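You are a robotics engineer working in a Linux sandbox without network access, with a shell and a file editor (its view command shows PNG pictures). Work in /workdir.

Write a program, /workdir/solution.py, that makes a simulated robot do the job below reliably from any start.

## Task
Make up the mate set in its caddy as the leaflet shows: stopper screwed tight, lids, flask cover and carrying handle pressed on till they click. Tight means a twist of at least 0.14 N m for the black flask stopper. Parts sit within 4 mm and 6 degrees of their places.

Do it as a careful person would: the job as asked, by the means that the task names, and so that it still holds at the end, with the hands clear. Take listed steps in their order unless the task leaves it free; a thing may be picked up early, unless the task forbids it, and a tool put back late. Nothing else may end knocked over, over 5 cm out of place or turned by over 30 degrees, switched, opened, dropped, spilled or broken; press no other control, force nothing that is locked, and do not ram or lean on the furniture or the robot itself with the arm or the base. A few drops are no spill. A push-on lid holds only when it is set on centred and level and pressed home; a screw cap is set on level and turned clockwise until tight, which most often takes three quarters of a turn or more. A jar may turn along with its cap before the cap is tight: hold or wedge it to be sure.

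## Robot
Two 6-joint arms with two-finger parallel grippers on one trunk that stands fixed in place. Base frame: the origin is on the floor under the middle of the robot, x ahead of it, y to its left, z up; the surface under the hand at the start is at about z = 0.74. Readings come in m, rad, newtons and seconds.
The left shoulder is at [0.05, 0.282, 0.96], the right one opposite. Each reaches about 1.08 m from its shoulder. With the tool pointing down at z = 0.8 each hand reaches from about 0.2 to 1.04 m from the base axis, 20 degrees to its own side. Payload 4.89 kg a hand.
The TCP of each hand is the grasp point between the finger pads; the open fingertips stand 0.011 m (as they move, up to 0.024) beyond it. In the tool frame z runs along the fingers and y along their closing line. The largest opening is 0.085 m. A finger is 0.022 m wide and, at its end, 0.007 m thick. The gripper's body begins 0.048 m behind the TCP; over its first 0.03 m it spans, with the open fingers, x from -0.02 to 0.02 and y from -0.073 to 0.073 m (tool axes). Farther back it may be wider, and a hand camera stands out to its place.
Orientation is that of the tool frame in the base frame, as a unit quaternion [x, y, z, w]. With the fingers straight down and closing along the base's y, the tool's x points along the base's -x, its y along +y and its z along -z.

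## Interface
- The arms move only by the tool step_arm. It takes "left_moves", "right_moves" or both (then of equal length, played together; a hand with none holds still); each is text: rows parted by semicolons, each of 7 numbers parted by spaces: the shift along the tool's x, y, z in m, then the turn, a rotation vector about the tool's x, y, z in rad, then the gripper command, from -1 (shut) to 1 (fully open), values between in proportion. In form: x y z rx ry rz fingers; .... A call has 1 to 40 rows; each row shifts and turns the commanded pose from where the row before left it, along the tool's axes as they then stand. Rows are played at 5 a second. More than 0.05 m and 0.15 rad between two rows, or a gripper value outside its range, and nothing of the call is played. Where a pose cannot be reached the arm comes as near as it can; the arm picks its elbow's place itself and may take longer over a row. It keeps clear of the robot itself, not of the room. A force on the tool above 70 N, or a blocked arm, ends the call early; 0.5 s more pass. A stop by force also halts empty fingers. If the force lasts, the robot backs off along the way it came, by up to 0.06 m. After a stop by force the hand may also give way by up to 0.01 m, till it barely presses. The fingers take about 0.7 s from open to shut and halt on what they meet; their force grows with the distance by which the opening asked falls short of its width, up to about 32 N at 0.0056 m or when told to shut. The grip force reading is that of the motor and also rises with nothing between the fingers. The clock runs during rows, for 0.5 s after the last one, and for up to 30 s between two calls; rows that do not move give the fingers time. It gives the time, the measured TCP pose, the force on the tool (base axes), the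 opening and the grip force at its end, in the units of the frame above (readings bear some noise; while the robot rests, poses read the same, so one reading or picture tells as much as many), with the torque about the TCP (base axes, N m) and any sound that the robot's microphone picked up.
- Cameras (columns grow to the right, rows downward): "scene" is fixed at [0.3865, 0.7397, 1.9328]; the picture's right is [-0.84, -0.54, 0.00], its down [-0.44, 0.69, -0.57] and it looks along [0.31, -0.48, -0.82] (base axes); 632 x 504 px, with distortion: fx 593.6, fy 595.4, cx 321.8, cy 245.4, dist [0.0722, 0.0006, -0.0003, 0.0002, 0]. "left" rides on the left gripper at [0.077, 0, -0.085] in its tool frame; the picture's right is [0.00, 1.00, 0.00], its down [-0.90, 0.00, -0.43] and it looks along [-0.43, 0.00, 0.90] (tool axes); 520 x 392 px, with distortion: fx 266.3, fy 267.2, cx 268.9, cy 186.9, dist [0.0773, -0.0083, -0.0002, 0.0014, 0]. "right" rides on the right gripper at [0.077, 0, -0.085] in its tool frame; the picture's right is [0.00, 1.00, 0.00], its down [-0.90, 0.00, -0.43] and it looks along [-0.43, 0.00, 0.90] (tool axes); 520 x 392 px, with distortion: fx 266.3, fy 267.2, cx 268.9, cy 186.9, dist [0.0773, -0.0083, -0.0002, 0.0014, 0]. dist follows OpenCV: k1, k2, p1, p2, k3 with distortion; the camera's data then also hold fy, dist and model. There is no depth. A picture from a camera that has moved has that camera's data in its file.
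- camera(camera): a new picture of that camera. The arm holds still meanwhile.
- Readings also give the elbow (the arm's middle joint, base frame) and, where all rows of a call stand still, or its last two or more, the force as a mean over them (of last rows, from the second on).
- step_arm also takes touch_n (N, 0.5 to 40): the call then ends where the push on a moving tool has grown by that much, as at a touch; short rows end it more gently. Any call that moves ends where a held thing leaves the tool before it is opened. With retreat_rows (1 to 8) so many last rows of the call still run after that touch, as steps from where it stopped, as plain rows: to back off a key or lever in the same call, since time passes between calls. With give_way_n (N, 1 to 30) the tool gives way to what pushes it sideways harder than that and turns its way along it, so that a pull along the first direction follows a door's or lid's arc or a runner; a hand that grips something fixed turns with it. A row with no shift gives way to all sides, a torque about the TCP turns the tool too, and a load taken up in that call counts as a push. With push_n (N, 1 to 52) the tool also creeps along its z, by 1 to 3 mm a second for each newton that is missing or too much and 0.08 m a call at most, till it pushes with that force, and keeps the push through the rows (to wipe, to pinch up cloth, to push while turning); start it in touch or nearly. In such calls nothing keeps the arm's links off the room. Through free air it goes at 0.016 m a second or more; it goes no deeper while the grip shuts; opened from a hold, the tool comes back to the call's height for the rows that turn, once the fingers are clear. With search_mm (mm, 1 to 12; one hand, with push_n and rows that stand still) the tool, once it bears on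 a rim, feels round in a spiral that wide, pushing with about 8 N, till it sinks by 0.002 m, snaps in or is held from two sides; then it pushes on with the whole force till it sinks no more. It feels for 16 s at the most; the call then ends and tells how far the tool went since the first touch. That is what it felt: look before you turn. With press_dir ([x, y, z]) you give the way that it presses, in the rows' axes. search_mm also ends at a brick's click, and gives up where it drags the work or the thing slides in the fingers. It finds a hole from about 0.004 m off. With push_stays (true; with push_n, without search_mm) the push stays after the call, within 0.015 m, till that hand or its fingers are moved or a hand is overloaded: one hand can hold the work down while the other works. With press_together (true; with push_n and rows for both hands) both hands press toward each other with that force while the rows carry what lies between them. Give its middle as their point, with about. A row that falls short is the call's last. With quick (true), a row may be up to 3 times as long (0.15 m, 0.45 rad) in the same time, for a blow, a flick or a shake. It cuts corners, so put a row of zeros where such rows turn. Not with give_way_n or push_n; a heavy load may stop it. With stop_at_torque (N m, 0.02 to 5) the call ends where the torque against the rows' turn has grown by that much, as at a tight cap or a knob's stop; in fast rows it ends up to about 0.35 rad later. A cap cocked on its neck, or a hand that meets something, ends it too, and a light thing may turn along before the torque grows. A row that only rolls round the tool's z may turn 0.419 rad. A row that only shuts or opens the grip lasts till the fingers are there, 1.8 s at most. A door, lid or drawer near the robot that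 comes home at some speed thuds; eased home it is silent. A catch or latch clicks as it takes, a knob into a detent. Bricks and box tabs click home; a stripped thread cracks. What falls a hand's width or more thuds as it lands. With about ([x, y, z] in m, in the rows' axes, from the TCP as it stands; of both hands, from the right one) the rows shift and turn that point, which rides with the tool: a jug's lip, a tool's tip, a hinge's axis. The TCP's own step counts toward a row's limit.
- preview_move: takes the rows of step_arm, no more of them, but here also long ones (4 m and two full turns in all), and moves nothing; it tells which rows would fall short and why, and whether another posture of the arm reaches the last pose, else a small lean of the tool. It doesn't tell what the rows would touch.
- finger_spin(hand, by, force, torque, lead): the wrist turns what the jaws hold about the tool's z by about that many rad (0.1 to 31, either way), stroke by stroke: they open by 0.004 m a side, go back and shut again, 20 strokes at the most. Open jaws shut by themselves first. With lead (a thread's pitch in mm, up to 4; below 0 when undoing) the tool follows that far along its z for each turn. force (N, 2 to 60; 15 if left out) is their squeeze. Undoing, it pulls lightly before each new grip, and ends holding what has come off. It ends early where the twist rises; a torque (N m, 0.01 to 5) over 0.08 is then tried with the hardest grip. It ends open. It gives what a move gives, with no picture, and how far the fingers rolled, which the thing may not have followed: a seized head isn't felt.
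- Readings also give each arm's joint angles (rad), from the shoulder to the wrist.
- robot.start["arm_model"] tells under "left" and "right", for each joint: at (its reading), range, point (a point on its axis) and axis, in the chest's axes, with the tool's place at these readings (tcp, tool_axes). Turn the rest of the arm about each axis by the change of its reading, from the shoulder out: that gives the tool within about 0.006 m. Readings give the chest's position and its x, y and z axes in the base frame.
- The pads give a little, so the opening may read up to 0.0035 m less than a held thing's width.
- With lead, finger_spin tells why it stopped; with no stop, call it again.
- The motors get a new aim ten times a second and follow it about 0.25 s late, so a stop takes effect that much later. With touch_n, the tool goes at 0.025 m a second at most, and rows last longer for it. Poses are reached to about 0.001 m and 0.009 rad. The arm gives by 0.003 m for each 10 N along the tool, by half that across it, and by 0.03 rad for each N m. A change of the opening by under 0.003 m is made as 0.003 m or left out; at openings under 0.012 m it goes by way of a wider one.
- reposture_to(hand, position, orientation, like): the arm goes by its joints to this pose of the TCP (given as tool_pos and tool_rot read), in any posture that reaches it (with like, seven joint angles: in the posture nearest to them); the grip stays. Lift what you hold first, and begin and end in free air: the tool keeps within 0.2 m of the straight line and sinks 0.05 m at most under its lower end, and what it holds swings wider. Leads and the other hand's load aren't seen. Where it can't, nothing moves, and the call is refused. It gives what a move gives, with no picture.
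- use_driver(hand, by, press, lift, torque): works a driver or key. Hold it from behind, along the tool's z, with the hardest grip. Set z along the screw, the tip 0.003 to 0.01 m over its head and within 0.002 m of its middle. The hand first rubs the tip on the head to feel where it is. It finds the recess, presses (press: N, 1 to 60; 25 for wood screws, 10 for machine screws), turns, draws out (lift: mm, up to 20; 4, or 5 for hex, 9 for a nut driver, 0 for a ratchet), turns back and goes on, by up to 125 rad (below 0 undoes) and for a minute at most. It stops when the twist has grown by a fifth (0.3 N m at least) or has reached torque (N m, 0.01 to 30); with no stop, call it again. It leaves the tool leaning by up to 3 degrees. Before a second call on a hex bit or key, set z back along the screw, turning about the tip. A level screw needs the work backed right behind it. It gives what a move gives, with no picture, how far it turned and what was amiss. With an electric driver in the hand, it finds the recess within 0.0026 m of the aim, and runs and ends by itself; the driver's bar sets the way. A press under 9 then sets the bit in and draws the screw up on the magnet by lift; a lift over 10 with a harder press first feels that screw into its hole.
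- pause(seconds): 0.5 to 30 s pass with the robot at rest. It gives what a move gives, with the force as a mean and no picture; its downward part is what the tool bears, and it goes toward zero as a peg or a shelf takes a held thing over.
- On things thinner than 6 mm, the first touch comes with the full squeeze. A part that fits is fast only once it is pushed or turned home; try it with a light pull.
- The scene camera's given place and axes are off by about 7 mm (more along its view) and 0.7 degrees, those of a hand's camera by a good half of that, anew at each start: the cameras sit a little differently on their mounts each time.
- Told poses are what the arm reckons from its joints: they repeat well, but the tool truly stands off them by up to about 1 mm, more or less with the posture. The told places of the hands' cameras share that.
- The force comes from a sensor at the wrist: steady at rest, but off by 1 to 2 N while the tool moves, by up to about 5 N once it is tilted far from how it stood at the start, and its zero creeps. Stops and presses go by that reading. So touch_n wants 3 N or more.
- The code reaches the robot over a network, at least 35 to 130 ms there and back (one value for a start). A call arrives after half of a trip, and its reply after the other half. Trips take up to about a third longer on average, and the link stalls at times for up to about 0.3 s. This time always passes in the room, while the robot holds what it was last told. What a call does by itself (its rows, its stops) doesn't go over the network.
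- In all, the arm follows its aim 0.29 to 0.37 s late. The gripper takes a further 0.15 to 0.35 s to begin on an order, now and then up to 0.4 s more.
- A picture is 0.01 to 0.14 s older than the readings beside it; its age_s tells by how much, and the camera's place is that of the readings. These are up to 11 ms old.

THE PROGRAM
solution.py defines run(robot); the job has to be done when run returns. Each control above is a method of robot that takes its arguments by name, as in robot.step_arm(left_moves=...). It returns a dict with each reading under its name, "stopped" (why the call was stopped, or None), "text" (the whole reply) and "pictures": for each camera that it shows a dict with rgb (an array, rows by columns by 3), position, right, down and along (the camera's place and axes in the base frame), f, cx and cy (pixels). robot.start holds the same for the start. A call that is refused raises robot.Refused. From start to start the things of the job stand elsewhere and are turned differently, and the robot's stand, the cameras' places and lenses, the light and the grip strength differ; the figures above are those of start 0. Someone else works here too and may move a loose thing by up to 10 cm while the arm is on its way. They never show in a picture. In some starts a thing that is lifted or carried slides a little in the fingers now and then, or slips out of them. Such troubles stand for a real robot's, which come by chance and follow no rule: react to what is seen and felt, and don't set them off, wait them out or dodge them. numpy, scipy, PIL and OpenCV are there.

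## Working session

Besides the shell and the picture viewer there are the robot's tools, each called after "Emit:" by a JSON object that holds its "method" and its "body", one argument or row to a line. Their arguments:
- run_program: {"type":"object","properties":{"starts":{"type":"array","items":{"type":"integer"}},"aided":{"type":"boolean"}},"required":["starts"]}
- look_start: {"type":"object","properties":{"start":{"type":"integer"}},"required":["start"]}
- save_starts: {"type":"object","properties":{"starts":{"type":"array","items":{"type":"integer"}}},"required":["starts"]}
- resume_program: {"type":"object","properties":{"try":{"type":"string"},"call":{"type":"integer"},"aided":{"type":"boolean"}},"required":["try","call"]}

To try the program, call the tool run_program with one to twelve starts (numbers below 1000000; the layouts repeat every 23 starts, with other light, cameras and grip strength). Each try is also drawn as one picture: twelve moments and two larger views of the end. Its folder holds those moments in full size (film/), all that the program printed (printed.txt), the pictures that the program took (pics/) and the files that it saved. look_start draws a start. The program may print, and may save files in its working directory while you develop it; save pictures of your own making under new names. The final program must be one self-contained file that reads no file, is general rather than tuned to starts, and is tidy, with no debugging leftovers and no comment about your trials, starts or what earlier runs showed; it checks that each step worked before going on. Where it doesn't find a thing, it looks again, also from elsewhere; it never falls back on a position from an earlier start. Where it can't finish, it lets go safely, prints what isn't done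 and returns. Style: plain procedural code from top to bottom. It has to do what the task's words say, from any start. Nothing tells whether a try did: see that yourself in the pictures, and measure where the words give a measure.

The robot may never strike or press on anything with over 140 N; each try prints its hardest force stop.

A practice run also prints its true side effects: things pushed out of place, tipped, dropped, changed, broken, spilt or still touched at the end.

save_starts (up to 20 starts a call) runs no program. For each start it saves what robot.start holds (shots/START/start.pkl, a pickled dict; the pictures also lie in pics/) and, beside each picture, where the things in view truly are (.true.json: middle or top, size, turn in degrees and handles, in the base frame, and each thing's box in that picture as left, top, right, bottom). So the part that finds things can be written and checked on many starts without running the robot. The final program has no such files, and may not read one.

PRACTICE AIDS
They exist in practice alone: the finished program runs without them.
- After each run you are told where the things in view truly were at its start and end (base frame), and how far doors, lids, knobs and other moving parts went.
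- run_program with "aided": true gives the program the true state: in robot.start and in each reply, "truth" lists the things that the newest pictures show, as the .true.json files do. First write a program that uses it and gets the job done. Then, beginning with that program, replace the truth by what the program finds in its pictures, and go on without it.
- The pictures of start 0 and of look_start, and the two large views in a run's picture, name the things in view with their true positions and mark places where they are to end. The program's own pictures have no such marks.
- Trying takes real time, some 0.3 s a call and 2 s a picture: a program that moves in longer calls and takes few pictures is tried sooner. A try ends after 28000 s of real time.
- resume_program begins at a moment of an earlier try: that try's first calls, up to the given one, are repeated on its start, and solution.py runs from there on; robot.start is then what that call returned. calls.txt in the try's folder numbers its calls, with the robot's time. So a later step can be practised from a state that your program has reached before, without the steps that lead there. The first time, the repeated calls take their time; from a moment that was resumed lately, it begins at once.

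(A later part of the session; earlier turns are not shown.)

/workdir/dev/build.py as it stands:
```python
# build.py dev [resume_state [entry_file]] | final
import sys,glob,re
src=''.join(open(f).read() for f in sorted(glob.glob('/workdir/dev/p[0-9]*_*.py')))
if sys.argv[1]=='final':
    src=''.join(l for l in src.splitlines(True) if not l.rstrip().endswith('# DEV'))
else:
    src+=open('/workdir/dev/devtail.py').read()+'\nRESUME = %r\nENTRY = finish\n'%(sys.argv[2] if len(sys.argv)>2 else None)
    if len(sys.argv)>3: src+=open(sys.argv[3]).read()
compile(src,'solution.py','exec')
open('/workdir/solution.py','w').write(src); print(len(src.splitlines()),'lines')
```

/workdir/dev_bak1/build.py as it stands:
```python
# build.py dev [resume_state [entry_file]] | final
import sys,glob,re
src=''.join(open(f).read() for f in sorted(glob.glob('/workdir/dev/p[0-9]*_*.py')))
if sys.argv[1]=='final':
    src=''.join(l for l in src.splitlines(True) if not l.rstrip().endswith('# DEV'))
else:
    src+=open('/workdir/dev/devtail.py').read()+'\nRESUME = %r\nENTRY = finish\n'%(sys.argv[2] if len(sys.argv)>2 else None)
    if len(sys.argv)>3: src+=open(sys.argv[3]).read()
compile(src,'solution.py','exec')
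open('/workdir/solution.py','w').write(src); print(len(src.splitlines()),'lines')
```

```bash
cd /workdir/runs; for d in 038_*; do echo == $d; grep -E "^(DROP|TROUBLE|GIVEUP|rake|Traceback|hunt)" $d/log.txt | cut -c1-120 | uniq -c; grep -E "^twist" $d/log.txt | tail -1; done; ls 038_start178 | grep -v state_; ls 038_start178/film
```

```text
== 038_start173
twist 77.0
== 038_start174
      1 TROUBLE the mate slipped out of the fingers
twist 72.0
== 038_start176
      1 TROUBLE the fingers did not get hold of the stopper
twist 109.0
== 038_start177
twist 49.0
== 038_start178
      1 TROUBLE the fingers did not get hold of the pourer 1
twist 48.0
== 038_start180
      1 TROUBLE the green tin is not where it should be
twist 61.0
== 038_start182
      1 TROUBLE the fingers did not get hold of the pourer 2
twist 79.0
== 038_start214
twist 58.0
calls.txt
film
film.png
log.txt
pics
printed.txt
solution.py
tape.pkl
00_0s.png
01_43s.png
02_107s.png
03_154s.png
04_216s.png
05_301s.png
06_430s.png
07_599s.png
08_822s.png
09_968s.png
10_1134s.png
11_1278s.png
```

View /workdir/runs/038_start178/film.png

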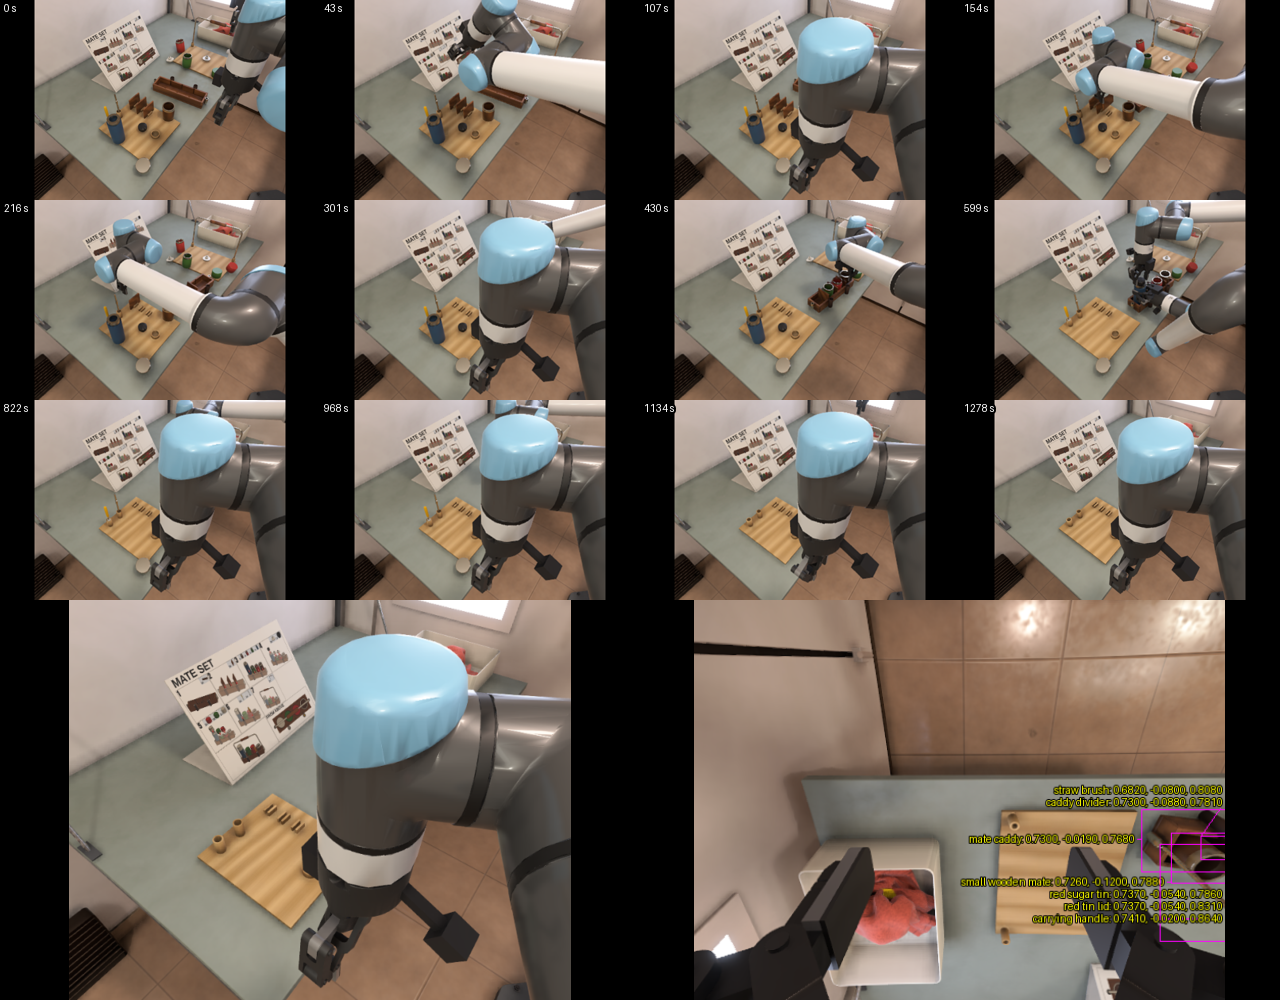

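```bash
cd /workdir/dev; cat p5_see.py p6_find.py
```

```text
# ---------------------------------------------------------------- pictures

def make_view(hand, picture):
    """A picture with everything that is needed to draw the models into it."""
    u, _, v = np.linalg.svd(np.column_stack([picture['right'], picture['down'], picture['along']]))
    view = dict(hand=hand, focus=np.array([picture['f'], picture['fy']]), middle=np.array([picture['cx'], picture['cy']]),
                bend=picture['dist'], image=cv2.GaussianBlur(picture['rgb'].astype(np.float32), (0, 0), 0.6))
    view = taken_from(view, pose(picture['position'], u @ v) @ inverse(CAMERA))
    view['glare'] = view['image'][..., 0] > 244
    view['image'] *= 160 / table_colour(view)
    return view


def taken_from(view, tool):
    """The view with its hand and load at that tool pose, and with balls for its fingers and for the other arm."""
    arm, partner = arms[view['hand']], other(view['hand'])
    own = gripper_balls(arm['width'])
    own = own[own[:, 3] < 0.015]
    middles, radii = arm_balls(partner, arms[partner]['at'][None], arms[partner]['width'], None)
    ahead = apply(inverse(tool @ CAMERA), middles[0])
    theirs = np.c_[middles[0], radii * 0.9][(ahead[:, 2] > 0.08) & (ahead[:, 2] > 0.6 * np.abs(ahead[:, :2]).max(1))]
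    return dict(view, tool=tool, width=arm['width'], balls=np.vstack([np.c_[apply(tool, own[:, :3]), own[:, 3]], theirs]),
                loads={a['held']: (tool if a is arm else a['at']) @ a['hold'] for a in arms.values() if a['held']})


def table_colour(view):
    """The colour in which the table top shows; it is the white balance of the picture."""
    points = table_grid(0.012)
    points = points[(points[:, 0] < 1.02) & (np.abs(points[:, 1] - 0.08) < 0.42)] + Z * world['table'][2, 3]
    samples = value_at(view['image'], pixels(view, apply(inverse(camera_of(view)), points[in_sight(view, points, {})])))
    samples = samples[(np.abs(samples / (samples[:, 1:2] + 1) - [1, 1, 0.95]) < 0.11).all(1) & (samples[:, 1] > 60)]
    if len(samples) > 40:
        arms[view['hand']]['white'] = np.median(samples, axis=0)
    return arms[view['hand']]['white']


def table_grid(step):
    return np.stack(np.meshgrid(np.arange(0.61, 1.17, step), np.arange(-0.62, 0.8, step), 0), -1).reshape(-1, 3)


def camera_of(view):
    return view['tool'] @ arms[view['hand']]['camera']


def pixels(view, points):
    """Where points, given in the camera's axes, lie in the picture."""
    depth = np.maximum(points[..., 2], 0.01)
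    x, y = points[..., 0] / depth, points[..., 1] / depth
    r = np.minimum(x * x + y * y, 3)
    k1, k2, p1, p2 = view['bend'][:4]
    gain = 1 + r * (k1 + k2 * r) + 2 * (p1 * y + p2 * x)
    return np.stack([x * gain + p2 * r, y * gain + p1 * r], -1) * view['focus'] + view['middle']


def in_frame(view, spots):
    height, width = view['image'].shape[:2]
    return (spots[..., 0] > 4) & (spots[..., 1] > 4) & (spots[..., 0] < width - 5) & (spots[..., 1] < height - 20)


def in_sight(view, points, things):
    """Which points of the room the view shows, with the fingers and the things (name: pose) in the way."""
    camera = camera_of(view)
    eye, local = camera[:3, 3], apply(inverse(camera), points)
    seen = in_frame(view, pixels(view, local)) & (local[:, 2] > 0.03)
    which = np.flatnonzero(seen)
    if not len(which):
        return seen
    far = np.linalg.norm(points[which] - eye, axis=1, keepdims=True)
    rays = (points[which] - eye) / far

    def passes(middles, radii):
        ahead = rays @ (middles - eye).T
        along = np.minimum(np.maximum(ahead, 0), far)
        return along * (along - 2 * ahead) < radii ** 2 - dot(middles - eye, middles - eye)

    free = ~passes(view['balls'][:, :3], view['balls'][:, 3] + 0.0015).any(1)
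    solid = [(MODELS[name], T) for name, T in things.items() if 'kind' in MODELS[name]]
    close = passes(np.array([apply(T, m['centre']) for m, T in solid]).reshape(-1, 3), np.array([m['reach'] for m, _ in solid]))
    for k in np.flatnonzero(close.any(0)):
        near, back = np.flatnonzero(free & close[:, k]), inverse(solid[k][1])
        free[near] = ~hidden(solid[k][0], apply(back, points[which[near]]), apply(back, eye), -0.0003)
    seen[which] = free
    return seen


def edge_marks(view, m, T, things):
    """The visible edge points of a model: where they are in the room and the picture, and the edges' normals there."""
    camera = camera_of(view)
    points, ways, real = outline(m, apply(inverse(T), camera[:3, 3]))
    if things is not None:
        real &= in_sight(view, apply(T, points), things)
    points, ways = points[real], ways[real]
    local = apply(inverse(camera) @ T, points)
    spots = pixels(view, local)
    ahead = pixels(view, apply(inverse(camera) @ T, points + ways * 1e-4)) - spots
    length = np.linalg.norm(ahead, axis=1)
    keep = length * local[:, 2] / view['focus'][0] > 0.25e-4
    return apply(T, points[keep]), spots[keep], ahead[keep, ::-1] * [1, -1] / length[keep, None]


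def nearest_edges(view, spots, normals, span, wire=False):
    """How far along its normal each spot lies from an edge of the picture, and how clear that edge is (0 to 1).

    The outline of steel wire shows best in its hue.
    """
    if not len(spots):
        return np.zeros(0), np.zeros(0)
    image = np.dstack([view['image'], shades(view)[..., COLOURS.index('steel')] * np.float32(0.6)]) if wire else view['image']
    ticks = np.arange(-span - 1, span + 1.01, 0.5)
    across = spots[:, None] + normals[:, None] * ticks[:, None]
    profile = 0
    for shift in (-1.5, 0, 1.5):
        grid = (across + normals[:, None, ::-1] * [-shift, shift]).astype(np.float32)
        profile = profile + cv2.remap(image, grid, None, cv2.INTER_LINEAR, borderMode=cv2.BORDER_REPLICATE) / 3
    slope = np.linalg.norm(profile[:, 2:] - profile[:, :-2], axis=2)
    before, here, after = slope[:, :-2], slope[:, 1:-1], slope[:, 2:]
    merit = ((here >= after) & (here > before)) * np.sqrt(here) * np.exp(-0.5 * (ticks[2:-2] / span) ** 2)
    best = np.arange(len(spots)), merit.argmax(1)
    a, b, c = before[best], here[best], after[best]
    offsets = ticks[2:-2][best[1]] + np.clip(0.25 * (a - c) / np.minimum(a - 2 * b + c, -1e-6), -0.25, 0.25)
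    return offsets, (merit[best] > 0) * b * b / (b * b + 100)


def pads_model(width):
    """The edges of the finger pads, which stand at known places in every picture of a hand."""
    tip, half, edges = fingertip(width) / MM, width / 2 / MM, []
    for s in BOTH:
        edges += [line([x, s * (half + y), tip - 35], [x, s * (half + y), tip - 6], 3)
                  for x, y in ((11.2, 1.5), (11.2, 6.6), (-10.5, -0.1))]
        edges.append(line([11.2, s * (half + 2.3), tip - 38.5], [11.2, s * (half + 6), tip - 38.5], 1))
        edges.append(line([-5, s * half, tip - 1.4], [5, s * half, tip - 1.4], 2))
    return model(edges=edges)


def fit(views, priors, spans, mounts=(), pivot=None):
    """Moves things till their edges meet those of the pictures, and returns their poses.

    priors gives for each name a pose and by how much it may be off: three shifts and three turns, about its middle
    or in the axes of the pivot. The camera mounts of the hands in mounts are corrected along with them.
    """
    names = list(priors) + list(mounts)
    frames = {name: pose(apply(T, MODELS[name]['centre'])) if pivot is None else pivot for name, (T, _) in priors.items()}
    stiffness = np.concatenate([priors[name][1] for name in priors] + [MOUNT_PLAY] * len(mounts)) ** -2.0
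    state = np.concatenate([np.zeros(6)] * len(priors) + [difference(CAMERA, arms[hand]['camera']) for hand in mounts]).reshape(-1, 6)

    def poses():
        return {name: F @ nudge(state[k]) @ inverse(F) @ priors[name][0] for k, (name, F) in enumerate(frames.items())}

    for span in spans:
        rows, misses, weights, now = [], [], [], poses()
        for view in views:
            camera, calibrating = camera_of(view), view['hand'] in mounts
            marks = {name: edge_marks(view, MODELS[name], T, {**world, **view['loads'], **now}) for name, T in now.items()}
            if calibrating:
                marks['pads'] = edge_marks(view, pads_model(view['width']), view['tool'], None)
            for name, (points, spots, normals) in marks.items():
                offsets, clear = nearest_edges(view, spots, normals, span, name in WIRY)
                local = apply(inverse(camera), points)
                pull = np.c_[normals, -dot(normals, local[:, :2]) / local[:, 2]] * view['focus'][0] / local[:, 2:]
                row = np.zeros((len(points), len(names), 6))
                if name in frames:
                    own = pull @ camera[:3, :3].T @ frames[name][:3, :3]
                    row[:, names.index(name)] = np.c_[own, np.cross(apply(inverse(frames[name]), points) - state[names.index(name), :3], own)]
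                if calibrating:
                    row[:, names.index(view['hand'])] = -np.c_[pull, np.cross(local, pull)]
                rows.append(row.reshape(len(points), 6 * len(names)))
                misses.append(offsets)
                weights.append(clear)
        rows, misses, weights = np.vstack(rows), np.concatenate(misses), np.concatenate(weights)
        step = np.zeros(state.size)
        for width in (1, 0.6, 0.4, 0.3, 0.3):
            weighted = rows.T * weights / (1 + ((misses - rows @ step) / (span * width)) ** 2) ** 2
            step = np.linalg.solve(weighted @ rows + np.diag(stiffness), weighted @ misses - stiffness * state.ravel())
        state += step.reshape(-1, 6)
        for hand in mounts:
            arms[hand]['camera'] = CAMERA @ nudge(state[names.index(hand)])
    return poses()


PALETTE = [   # as in COLOURS: log brightness, log red / green and log blue / green against the table, and their play
    (-0.05, 0.0, 0.0, 0.25, 0.022, 0.025), (-0.05, 0.22, -0.29, 0.25, 0.05, 0.055), (-0.8, 0.44, -0.33, 0.38, 0.08, 0.14),
    (-0.85, -0.2, 0.29, 0.3, 0.1, 0.1), (-0.6, -0.26, -0.52, 0.4, 0.1, 0.17), (-0.5, 0.95, -0.08, 0.5, 0.2, 0.14),
    (-0.3, 0.29, -1.15, 0.2, 0.06, 0.35), (0.33, 0.05, 0.02, 0.15, 0.04, 0.04), (-1.0, 0.08, 0.0, 0.38, 0.05, 0.05),
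    (-0.25, 0.14, -0.12, 0.3, 0.06, 0.09), (-1.4, 0.3, -0.12, 0.3, 0.09, 0.07)]
MOUNT_PLAY = np.array([0.005, 0.005, 0.005, 0.012, 0.012, 0.012])
FLAT = np.array([0.02, 0.02, 0.0003, 0.001, 0.001, 0.2])
FREE = np.array([0.01, 0.01, 0.01, 0.3, 0.3, 0.3])


def value_at(chart, spots):
    spots = np.rint(spots).astype(int)
    return chart[np.clip(spots[..., 1], 0, chart.shape[0] - 1), np.clip(spots[..., 0], 0, chart.shape[1] - 1)]


def as_bytes(layers):
    return np.dstack([np.clip(layer * 255 + 0.5, 1, 255).astype(np.uint8) for layer in layers])


def shades(view):
    """For each pixel, how well it suits each of the colours (1 to 255; 0 on the fingers)."""
    if 'shades' not in view:
        r, g, b = np.moveaxis(np.log((view['image'] + 1) / 160), 2, 0)
        warmth = np.where(view['glare'], np.maximum(r - g, 0.8 * (g - b)), r - g)
        features = np.log(view['image'].mean(2) / 160 + 0.01), warmth, b - g
        odds = []
        for shade in PALETTE:
            off = sum(((value - mean) / play) ** 2 for value, mean, play in zip(features, shade[:3], shade[3:]))
            odds.append((1 + off / 4) ** -4 / float(np.sqrt(np.prod(shade[3:]))))
        share = dict(zip(COLOURS, odds / (sum(odds) + 0.002)))
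        share['steel'], share['white'] = share['steel'] + share['white'], share['white'] + share['steel'] / 3
        dark, brown, black = share['dark'], share['brown'], share['black']
        share.update(dark=dark + brown + black, brown=brown + dark, black=black + 0.7 * dark)
        view['shades'] = as_bytes(list(share.values()))
        local = apply(inverse(camera_of(view)), view['balls'][:, :3])
        sizes = view['balls'][:, 3] / np.maximum(local[:, 2], 0.01) * view['focus'][0]
        fingers = np.zeros(r.shape, np.uint8)
        for spot, size in zip(np.rint(pixels(view, local)).astype(int).tolist(), sizes):
            cv2.circle(fingers, spot, int(size * 1.1 + 4), 1, -1)
        view['shades'][fingers > 0] = 0
    return view['shades']


def ridges(view, blur):
    """For eight directions of the normal, how clear an edge there is near each pixel."""
    if ('ridges', blur) not in view:
        gx, gy = (cv2.Sobel(view['image'], cv2.CV_32F, *d) / 8 for d in ((1, 0), (0, 1)))
        xx, xy, yy = (np.einsum('ijk,ijk->ij', a, b) for a, b in ((gx, gx), (gx, gy), (gy, gy)))
        clear, normal = (xx + yy) / (xx + yy + 100), np.arctan2(2 * xy, xx - yy)
        layers = [cv2.GaussianBlur(clear * np.exp(4.3 * (np.cos(normal - float(a)) - 1)), (0, 0), blur) for a in circle(8)]
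        view['ridges', blur] = as_bytes([layer * blur / 1.2 for layer in layers])
    return view['ridges', blur]


def ridge_support(view, spots, normals, blur):
    layer = np.rint(np.arctan2(normals[:, 1], normals[:, 0]) * 8 / np.pi).astype(int) % 8
    chart = ridges(view, blur)
    x, y = (np.clip(np.rint(spots[..., k]).astype(int), 0, chart.shape[1 - k] - 1) for k in (0, 1))
    return chart[y, x, layer] / 255


def find_mount(hand, views):
    """Finds from the finger pads where the camera sits on the hand."""
    arms[hand]['camera'] = CAMERA
    ticks = np.arange(-14, 14.1, 1) * MM
    shifts = np.stack(np.meshgrid(ticks, ticks, ticks[::2]), -1).reshape(-1, 3)
    support = 0
    for view in views:
        points, _, normals = edge_marks(view, pads_model(view['width']), view['tool'], None)
        local = apply(inverse(camera_of(view)), points[::2])
        support = support + ridge_support(view, pixels(view, local - shifts[:, None]), normals[::2], 1.5).mean(1)
    arms[hand]['camera'] = CAMERA @ pose(shifts[support.argmax()])
    fit(views, {}, (3, 2, 2), [hand])


# ---------------------------------------------------------------- finding things

def skin_marks(view, m, T, things):
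    """The visible skin points of a model in the room, their colours, and how squarely the camera sees them."""
    points = apply(T, m['skin'])
    rays = camera_of(view)[:3, 3] - points
    square = dot(m['normals'] @ T[:3, :3].T, rays) / np.linalg.norm(rays, axis=1) - 0.15
    front = np.flatnonzero(square > 0)
    front = front[in_sight(view, points[front], things)]
    return points[front], m['colours'][front], square[front]


def suits(view, points, colours):
    chart, spots = shades(view), np.rint(pixels(view, apply(inverse(camera_of(view)), points))).astype(int)
    match = chart[np.clip(spots[..., 1], 0, chart.shape[0] - 1), np.clip(spots[..., 0], 0, chart.shape[1] - 1), colours] / 255
    return np.where(colours == COLOURS.index('steel'), 0.45 + 0.4 * match, match)


def judge(views, name, T):
    """How well the pictures bear out a thing at that pose.

    Gives the number of its edge points in sight, the share of them that lie on an edge, the share of its skin that
    has the right colour, and the evidence of both together.
    """
    m, edges, matches, weights, ways = MODELS[name], [[]], [[]], [[]], [np.zeros((0, 2))]
    for view in views:
        things = {**world, **view['loads'], name: T}
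        _, spots, normals = edge_marks(view, m, T, things)
        apart = np.unique(spots // 3 @ [1, 1000], return_index=True)[1]
        camera, spots, normals = camera_of(view), spots[apart], normals[apart]
        blur = np.clip(0.25 / np.linalg.norm(apply(T, m['centre']) - camera[:3, 3]), 0.9, 1.6) + 0.5 * (m['kind'] == 'board')
        offsets, clear = nearest_edges(view, spots, normals, 2 if blur < 1.2 else 3, name in WIRY)
        edges.append(clear * np.exp(-0.5 * (offsets / blur) ** 2))
        ways.append(normals @ camera[:2, :2].T)
        points, colours, square = skin_marks(view, m, T, things)
        matches.append(suits(view, points, colours))
        weights.append(square)
    edges, matches, weights, ways = map(np.concatenate, (edges, matches, weights, ways))
    facing_each = (ways @ np.array([compass(a)[:2] for a in circle(12) / 2]).T) ** 4
    return dict(count=len(edges), edges=edges.sum() / (len(edges) + 1), colour=(matches @ weights + 1) / (weights.sum() + 2),
                weakest=((edges @ facing_each + 0.5) / (facing_each.sum(0) + 1)).min(),
                evidence=(edges - 0.35).sum() + 1.5 * (matches - 0.5) @ weights)


def table_edge():
    return world['table'][0, 3]


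def ground(points):
    """The height of the table or of the board on it under each point."""
    heights = np.full(points.shape[:-1], world['table'][2, 3])
    for name in ('left board', 'right board'):
        if name in world:
            local = apply(inverse(world[name]), points)
            heights[(np.abs(local[..., :2]) < MODELS[name]['halves'][0, :2]).all(-1)] = world[name][2, 3]
    return heights


def settle(m, R, point, places):
    """Poses of a model, turned by R, that rest on the ground with that point of the model over each of the places."""
    hull = (m['hull'] - point) @ R[:3, :3].T
    feet = hull[hull[:, 2] < hull[:, 2].min() + 0.012]
    feet = np.vstack([feet[::len(feet) // 40 + 1], feet[feet[:, 2].argmin()]])
    poses = np.tile(R, (len(places), 1, 1))
    poses[:, :3, 3] = places - R[:3, :3] @ point
    poses[:, 2, 3] += (ground(places[:, None] + feet) - places[:, None, 2] - feet[:, 2]).max(1)
    return poses


def around(count, tilt, span=2 * np.pi):
    return [turn(Z * (a - np.pi) * span / 2 / np.pi) @ turn(tilt) for a in circle(count)]


def attitudes(m):
    """The ways in which a thing of this kind may stand or lie."""
    if m['kind'] == 'board':
        return around(18, Z * 0, np.pi / 2)
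    if m['kind'] == 'leaflet':
        return around(12, Y * 0.52, np.pi / 3)
    if m['kind'] == 'caddy':
        return around(48, Z * 0)
    if m['kind'] == 'plate':
        return around(14, Y * np.pi / 2, np.pi) + around(12, Z * 0, np.pi) + around(12, X * np.pi / 2, np.pi)
    if m['kind'] == 'arch':
        return around(60, X * np.pi / 2)
    lying = around(int(np.clip(m['reach'] / 0.0025, 12, 36)), Y * np.pi / 2)
    if m['size'] < 0.01:
        return lying
    return [np.eye(4), turn(X * np.pi)] + around(5, Y * 0.33) + (around(8, Y * 1.05) if m['reach'] < 0.04 else []) + lying


def likely_places(name, views, count, heights=(0,)):
    """Places at those heights over the table at which several views show a patch of the thing's colour."""
    m, places = MODELS[name], table_grid(0.006)
    if m['kind'] == 'leaflet':
        return [np.array([1.16, y, ground(places[:1])[0] + 0.1]) for y in np.arange(-0.3, 0.45, 0.1)]
    places[:, 2] = ground(places) + min(m['size'], 0.025)
    places = np.vstack([places + Z * height for height in heights])
    votes, voters = np.zeros((2, len(places)))
    for view in views:
        camera = camera_of(view)
        size = m['size'] * view['focus'][0] / (camera[2, 3] - world['table'][2, 3])
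        chart = shades(view)[..., COLOURS.index(m['colour'])] / 255
        inner, outer = (cv2.blur(chart, (int(size * k) | 1,) * 2) for k in (1.4, 4))
        backdrop = cv2.blur(shades(view)[..., :2].sum(2) / 255, (int(size * 4) | 1,) * 2)
        spots = pixels(view, apply(inverse(camera), places))
        seen = in_frame(view, spots) & (value_at(shades(view)[..., 0], spots) > 0)
        votes += seen * value_at((inner - 0.8 * outer) * (0.25 + backdrop), spots)
        voters += seen
    votes /= voters + 1
    for known, T in world.items():
        if known not in (name, 'table') and MODELS[known].get('kind') != 'board':
            which = np.flatnonzero(votes > 0.02)
            votes[which[distance(MODELS[known], apply(inverse(T), places[which])) < 0.01]] = 0
    found = []
    while len(found) < count and votes.max() > 0.02:
        peak = place = places[votes.argmax()]
        for _ in range(4):
            weights = (np.linalg.norm(places - place, axis=1) < 0.8 * min(m['reach'], 0.15)) * (votes > 0.4 * votes.max())
            place = weights @ places / weights.sum()
        found.append(place)
        for spent in (peak, place):
            votes[np.linalg.norm(places - spent, axis=1) < max(0.04, 0.7 * m['reach'])] = 0
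    return found


def best_views(views, point, count):
    """The views that show that point, the nearest first."""
    showing = [view for view in views if in_sight(view, point[None] + Z * 0.02, {})[0]]
    return sorted(showing, key=lambda view: np.linalg.norm(camera_of(view)[:3, 3] - point))[:count]


def patch_of(m):
    """The skin points that have a model's main colour."""
    return m['skin'][m['colours'] == COLOURS.index(m['colour'])]


def rough_poses(name, views, place, turns, aloft=False):
    """Tries the thing in each of the attitudes round a place, on the ground or aloft; the likeliest poses come first."""
    m = MODELS[name]
    patch = patch_of(m)
    anchor = patch.mean(0)
    span = np.clip(0.5 * np.linalg.norm(patch - anchor, axis=1).max(), 0.02, 0.06)
    ticks = np.linspace(-span, span, 2 * int(np.clip(span / 0.0039, 4, 9)) + 1)
    places = place + np.stack(np.meshgrid(ticks, ticks, np.linspace(-0.016, 0.016, 5) if aloft else 0), -1).reshape(-1, 3)
    trials = []
    for R in turns:
        poses = settle(m, R, anchor, places) if not aloft else np.array([pose(at) for at in places]) @ R @ pose(-anchor)
        if m['kind'] == 'board':
            poses[:, 2, 3] = world['table'][2, 3] + 0.011
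        T, scores = poses[len(poses) // 2], np.zeros(len(poses))
        shifts = poses[:, None, :3, 3] - T[:3, 3]
        for view in views:
            points, _, normals = edge_marks(view, m, T, {name: T})
            skip = len(points) // 50 + 1
            spots = pixels(view, apply(inverse(camera_of(view)), points[::skip] + shifts))
            blur = 2 + (span > 0.05) + 2 * (np.linalg.norm(camera_of(view)[:3, 3] - place) < 0.3)
            scores += (ridge_support(view, spots, normals[::skip], int(blur)) - 0.25).sum(1) * skip
            points, colours, square = skin_marks(view, m, T, {name: T})
            skip = len(points) // 40 + 1
            scores += (suits(view, points[::skip] + shifts, colours[::skip]) - 0.5) @ square[::skip] * skip
        trials.append((scores.max(), poses[scores.argmax()]))
    return [T for _, T in sorted(trials, key=lambda trial: -trial[0])]


def odd_poses(name, views, place):
    """Poses in which a thing may lean or stand on others at a place. The handle is found by its bar."""
    if name == 'handle':
        turns = [R for tilt in (-0.5, -0.25, 0, 0.25, 0.5) for R in around(20, Y * tilt, np.pi)]
        bar = fit(views, {'bar': (rough_poses('bar', views, place, turns, True)[0], FREE)}, (6, 3, 2))['bar']
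        poses = [bar @ pose(Z * 0.204) @ turn(X * a) @ pose(-Z * 0.204) for a in circle(120)]
        return sorted(poses, key=lambda T: -judge(views, name, T)['evidence'])[:4]
    count = int(np.clip(MODELS[name]['reach'] / 0.0025, 12, 30))
    turns = [R for tilt in (0.4, 0.8, 1.2, 1.95, 2.35, 2.75) for R in around(count, Y * tilt)]
    return rough_poses(name, views, place, attitudes(MODELS[name]) + turns, True)[:8]


def headroom(name, T):
    """How far each point of a thing stands over the ground."""
    points = apply(T, MODELS[name]['hull'])
    return points[:, 2] - ground(points)


def refine(name, views, T, spans):
    """The pose near T that suits the views best without sinking into the ground."""
    if MODELS[name]['kind'] in ('board', 'caddy', 'leaflet'):
        return fit(views, {name: (T, FLAT)}, spans)[name]
    T = fit(views, {name: (T, FREE)}, spans)[name]
    for _ in range(2):
        depth = world['table'][2, 3] - apply(T, MODELS[name]['hull'])[:, 2].min()
        depth = max(depth, -np.percentile(headroom(name, T), 3))
        if depth > 0.001:
            T = fit(views, {name: (pose(Z * depth) @ T, FREE * [1, 1, 0.001, 1, 1, 1])}, (3, 2))[name]
    return T


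def convincing(verdict):
    """Whether edges and colour both fit; where the edges fit very well, the colour may be dulled by shade."""
    colour = verdict['colour'] + 0.5 * max(verdict['weakest'] - 0.5, 0)
    return verdict['count'] > 12 and verdict['edges'] > 0.4 and verdict['weakest'] > 0.23 and colour > 0.45


def plausible(name, T):
    """Whether a thing could rest there: a board on its own side, all else on something and not inside anything."""
    m = MODELS[name]
    if m['kind'] == 'board':
        return (T[1, 3] > 0.05) == (name == 'left board')
    points, lowest = apply(T, m['hull']), np.percentile(headroom(name, T), 1)
    gaps = {known: distance(MODELS[known], apply(inverse(U), points)) for known, U in world.items()
            if known != name and 'kind' in MODELS[known]}
    touches = min([lowest] + [gap.min() for gap in gaps.values()]) < 0.006
    if name in ('stopper', *POURERS):
        gaps.pop(STEPS[name][0], None)
    near, share = (0.001, 0.5) if m['size'] > 0.01 else (0.003, 0.85)
    inside = any((gap < -0.002).mean() > 0.4 or (gap < near).mean() > share for gap in gaps.values())
    return lowest > -0.006 and touches and not inside and np.percentile(gaps.get('leaflet', 0), 2) > -0.006


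def findings(name, views, poses, spans):
    """Those of the poses that hold up when they are refined, each with its evidence and the verdict on it.

    A slender thing that lies is also tried farther along its axis and the other way round. A cap that has fallen on
    its back shows little of its dark inside, which is made up for.
    """
    def tried(T):
        T = refine(name, views, T, spans)
        verdict = judge(views, name, T)
        upturned = name in lost and name in CAPS and T[2, 2] < -0.7
        return dict(verdict, evidence=verdict['evidence'] / len(views) * (1.35 if upturned else 1), pose=T)

    trials, middle = [tried(T) for T in poses], pose(MODELS[name]['centre'])
    best = max(trials, key=lambda trial: trial['evidence'])['pose']
    if name in SLENDER and best[2, 2] < 0.8:
        trials += [tried(best @ middle @ turn(X * a) @ pose(Z * shift) @ inverse(middle))
                   for a in (0, np.pi) for shift in np.linspace(-0.036, 0.036, 13)]
    return [trial for trial in trials if convincing(trial) and plausible(name, trial['pose'])]


def certain(found):
    return any(finding['weakest'] > 0.55 and finding['edges'] > 0.6 for finding in found)


def sightings(name, views):
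    """What a search of the whole table yields: on the ground, and for a thing that was lost also higher up."""
    m, found = MODELS[name], []
    spans = (9, 6, 3, 2) if m['reach'] > 0.1 else (5, 3, 2, 2)
    for heights in [(0,)] + [np.arange(0, 0.22, 0.012)] * (name in lost and name != 'caddy'):
        for place in [] if certain(found) else likely_places(name, views, 5 if len(heights) == 1 else 10, heights):
            near = best_views(views, place, 4)
            if near and not certain(found):
                poses = odd_poses(name, near, place) if len(heights) > 1 else rough_poses(name, near, place, attitudes(m))[:4]
                found += findings(name, near, poses, spans)
    return found


def adopt_best(name, found):
    if found:
        world[name] = max(found, key=lambda finding: finding['evidence'])['pose']
    return bool(found)


def search(name, views, guesses=()):
    """Looks for a thing in the views, first at the guesses and then everywhere. Notes its pose if it is found."""
    found = []
    for guess in guesses:
        near = best_views(views, apply(guess, MODELS[name]['centre']), 4)
        found += findings(name, near, [guess], (5, 3, 2, 2)) if near else []
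    return adopt_best(name, found + sightings(name, views) if not found or name in lost and not certain(found) else found)
```

```bash
cd /workdir/dev; python build.py final; cd /workdir; wc solution.py; grep -nE "DEV|dev_|log\(" solution.py | head; python -m py_compile solution.py && echo ok; python -m pyflakes solution.py 2>&1 | head -20
```

```text
2138 lines
  2138  14617 107032 solution.py
785:        r, g, b = np.moveaxis(np.log((view['image'] + 1) / 160), 2, 0)
787:        features = np.log(view['image'].mean(2) / 160 + 0.01), warmth, b - g
ok
python3.13: No module named pyflakes
```

```bash
cd /workdir; cat > /tmp/unused.py <<'EOF'
import ast,re,collections
src=open('/workdir/solution.py').read()
t=ast.parse(src)
names=collections.Counter(n.id for n in ast.walk(t) if isinstance(n,ast.Name) and isinstance(n.ctx,ast.Load))
for n in t.body:
    if isinstance(n,ast.FunctionDef):
        if names[n.name]==0: print('unused function',n.name)
        # unused locals
        st=collections.Counter(x.id for x in ast.walk(n) if isinstance(x,ast.Name) and isinstance(x.ctx,ast.Store))
        ld=collections.Counter(x.id for x in ast.walk(n) if isinstance(x,ast.Name) and isinstance(x.ctx,ast.Load))
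        for k in st:
            if ld[k]==0 and k!='_': print('  unused local',n.name,k)
        for a in n.args.args+n.args.kwonlyargs:
            if ld[a.arg]==0: print('  unused arg',n.name,a.arg)
    elif isinstance(n,ast.Assign):
        for tg in n.targets:
            for x in ast.walk(tg):
                if isinstance(x,ast.Name) and isinstance(x.ctx,ast.Store) and names[x.id]==0: print('unused global',x.id)
    elif isinstance(n,(ast.Import,ast.ImportFrom)):
        for a in n.names:
            k=(a.asname or a.name).split('.')[0]
            if names[k]==0: print('unused import',k)
import builtins
defined=set(dir(builtins))|{x.id for x in ast.walk(t) if isinstance(x,ast.Name) and isinstance(x.ctx,ast.Store)}|{x.name for x in ast.walk(t) if isinstance(x,(ast.FunctionDef,ast.ClassDef))}|{x.arg for x in ast.walk(t) if isinstance(x,ast.arg)}|{(a.asname or a.name).split('.')[0] for x in ast.walk(t) if isinstance(x,(ast.Import,ast.ImportFrom)) for a in x.names}|{x.name for x in ast.walk(t) if isinstance(x,ast.ExceptHandler)}
print('undefined',[k for k in names if k not in defined])
print('max line',max(len(l) for l in src.split('\n')))
EOF
python /tmp/unused.py; grep -nE "print\(|open\(|import " solution.py; grep -nE "#" solution.py | head -60; cp solution.py backup/final_1.py
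```

```text
unused function heading
unused function run
undefined []
max line 143
6:import collections
7:import contextlib
8:import functools
9:import itertools
11:import cv2
12:import numpy as np
13:from scipy.optimize import linprog
14:from scipy.spatial import cKDTree
15:from scipy.spatial.transform import Rotation
2129:        print('Stopped: %s.' % trouble)
2138:    print('Not done: %s.' % ', '.join(undone()) if undone() else 'The set is made up.')
27:# ---------------------------------------------------------------- poses (4 x 4 matrices)
91:# ---------------------------------------------------------------- models of the things (given in mm)
226:# ---------------------------------------------------------------- the set and its surroundings
317:# ---------------------------------------------------------------- the arms: what they reach and what they would touch
326:arms = {}       # hand: its pose, opening, forces, camera mount and what it holds
327:world = {}      # name: pose of every thing that is known to rest somewhere
328:lost = {}       # name: where a part was when it slipped or went missing
329:wary = set()    # the hands that have been held up on their way during the present step
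476:# ---------------------------------------------------------------- moving
584:# ---------------------------------------------------------------- pictures
763:PALETTE = [   # as in COLOURS: log brightness, log red / green and log blue / green against the table, and their play
838:# ---------------------------------------------------------------- finding things
1108:# ---------------------------------------------------------------- keeping track of the room
1110:SURVEYS = [   # for the left hand: x, y, yaw, lean and opening
1126:NEAR, FAR = (3, 2, 2), (12, 8, 5, 3, 2)     # how many pixels off an edge is looked for, round by round
1127:OWN_LOOK = [   # what may have become of a load: its slide along the fingers (mm), its play, the spans, and a handicap
1132:packed = {}     # name: what it is packed on, and its place there
1133:done = set()    # the parts that are home and fast, and the caddy once it stands at its working place
1380:# ---------------------------------------------------------------- choosing grips
1382:STANDOFF = 0.07     # the hand comes to a grip, and leaves it, from this far back along its fingers
1383:LIFT = 0.06         # and lifts a thing off, and lowers it, from this high up
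1384:RAKE = 0.05         # what cannot be gripped is shoved this far
1389:GRIPS = {   # width; height on the axis that the pads hold, its distance from their tips and from their middle (mm); cost; axes
1654:# ---------------------------------------------------------------- handling
1955:# ---------------------------------------------------------------- the job
1961:STEPS = {   # part: what it goes on and where; heights over that at which it enters and is surely in (mm); steepest grip; pushes
```

```bash
cd /workdir/dev; grep -n "heading" p*.py devtail.py | head; sed -n 1,30p ../solution.py
```

```text
p1_geom.py:75:def heading(T):
devtail.py:52:        log(' ', name, c * 1000, 'y%.0f T%.0f' % (np.degrees(heading(T)), np.degrees(angle(T[:3, 2], Z))),
"""Makes up the mate set in its caddy, in the order of the leaflet.

Every thing is a model of cylinders and boxes. The models are fitted to the edges in the hand cameras' pictures, and
the same models keep the arms clear of the room. Each step is looked at afterwards and done again if it did not hold.
"""
import collections
import contextlib
import functools
import itertools

import cv2
import numpy as np
from scipy.optimize import linprog
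from scipy.spatial import cKDTree
from scipy.spatial.transform import Rotation

MM = 0.001
X, Y, Z = np.eye(3)
STILL = np.eye(4)
BOTH = (1, -1)


class Trouble(Exception):
    """A step did not go as planned."""


# ---------------------------------------------------------------- poses (4 x 4 matrices)

def unit(v):
    return np.asarray(v, float) / np.linalg.norm(v)
```

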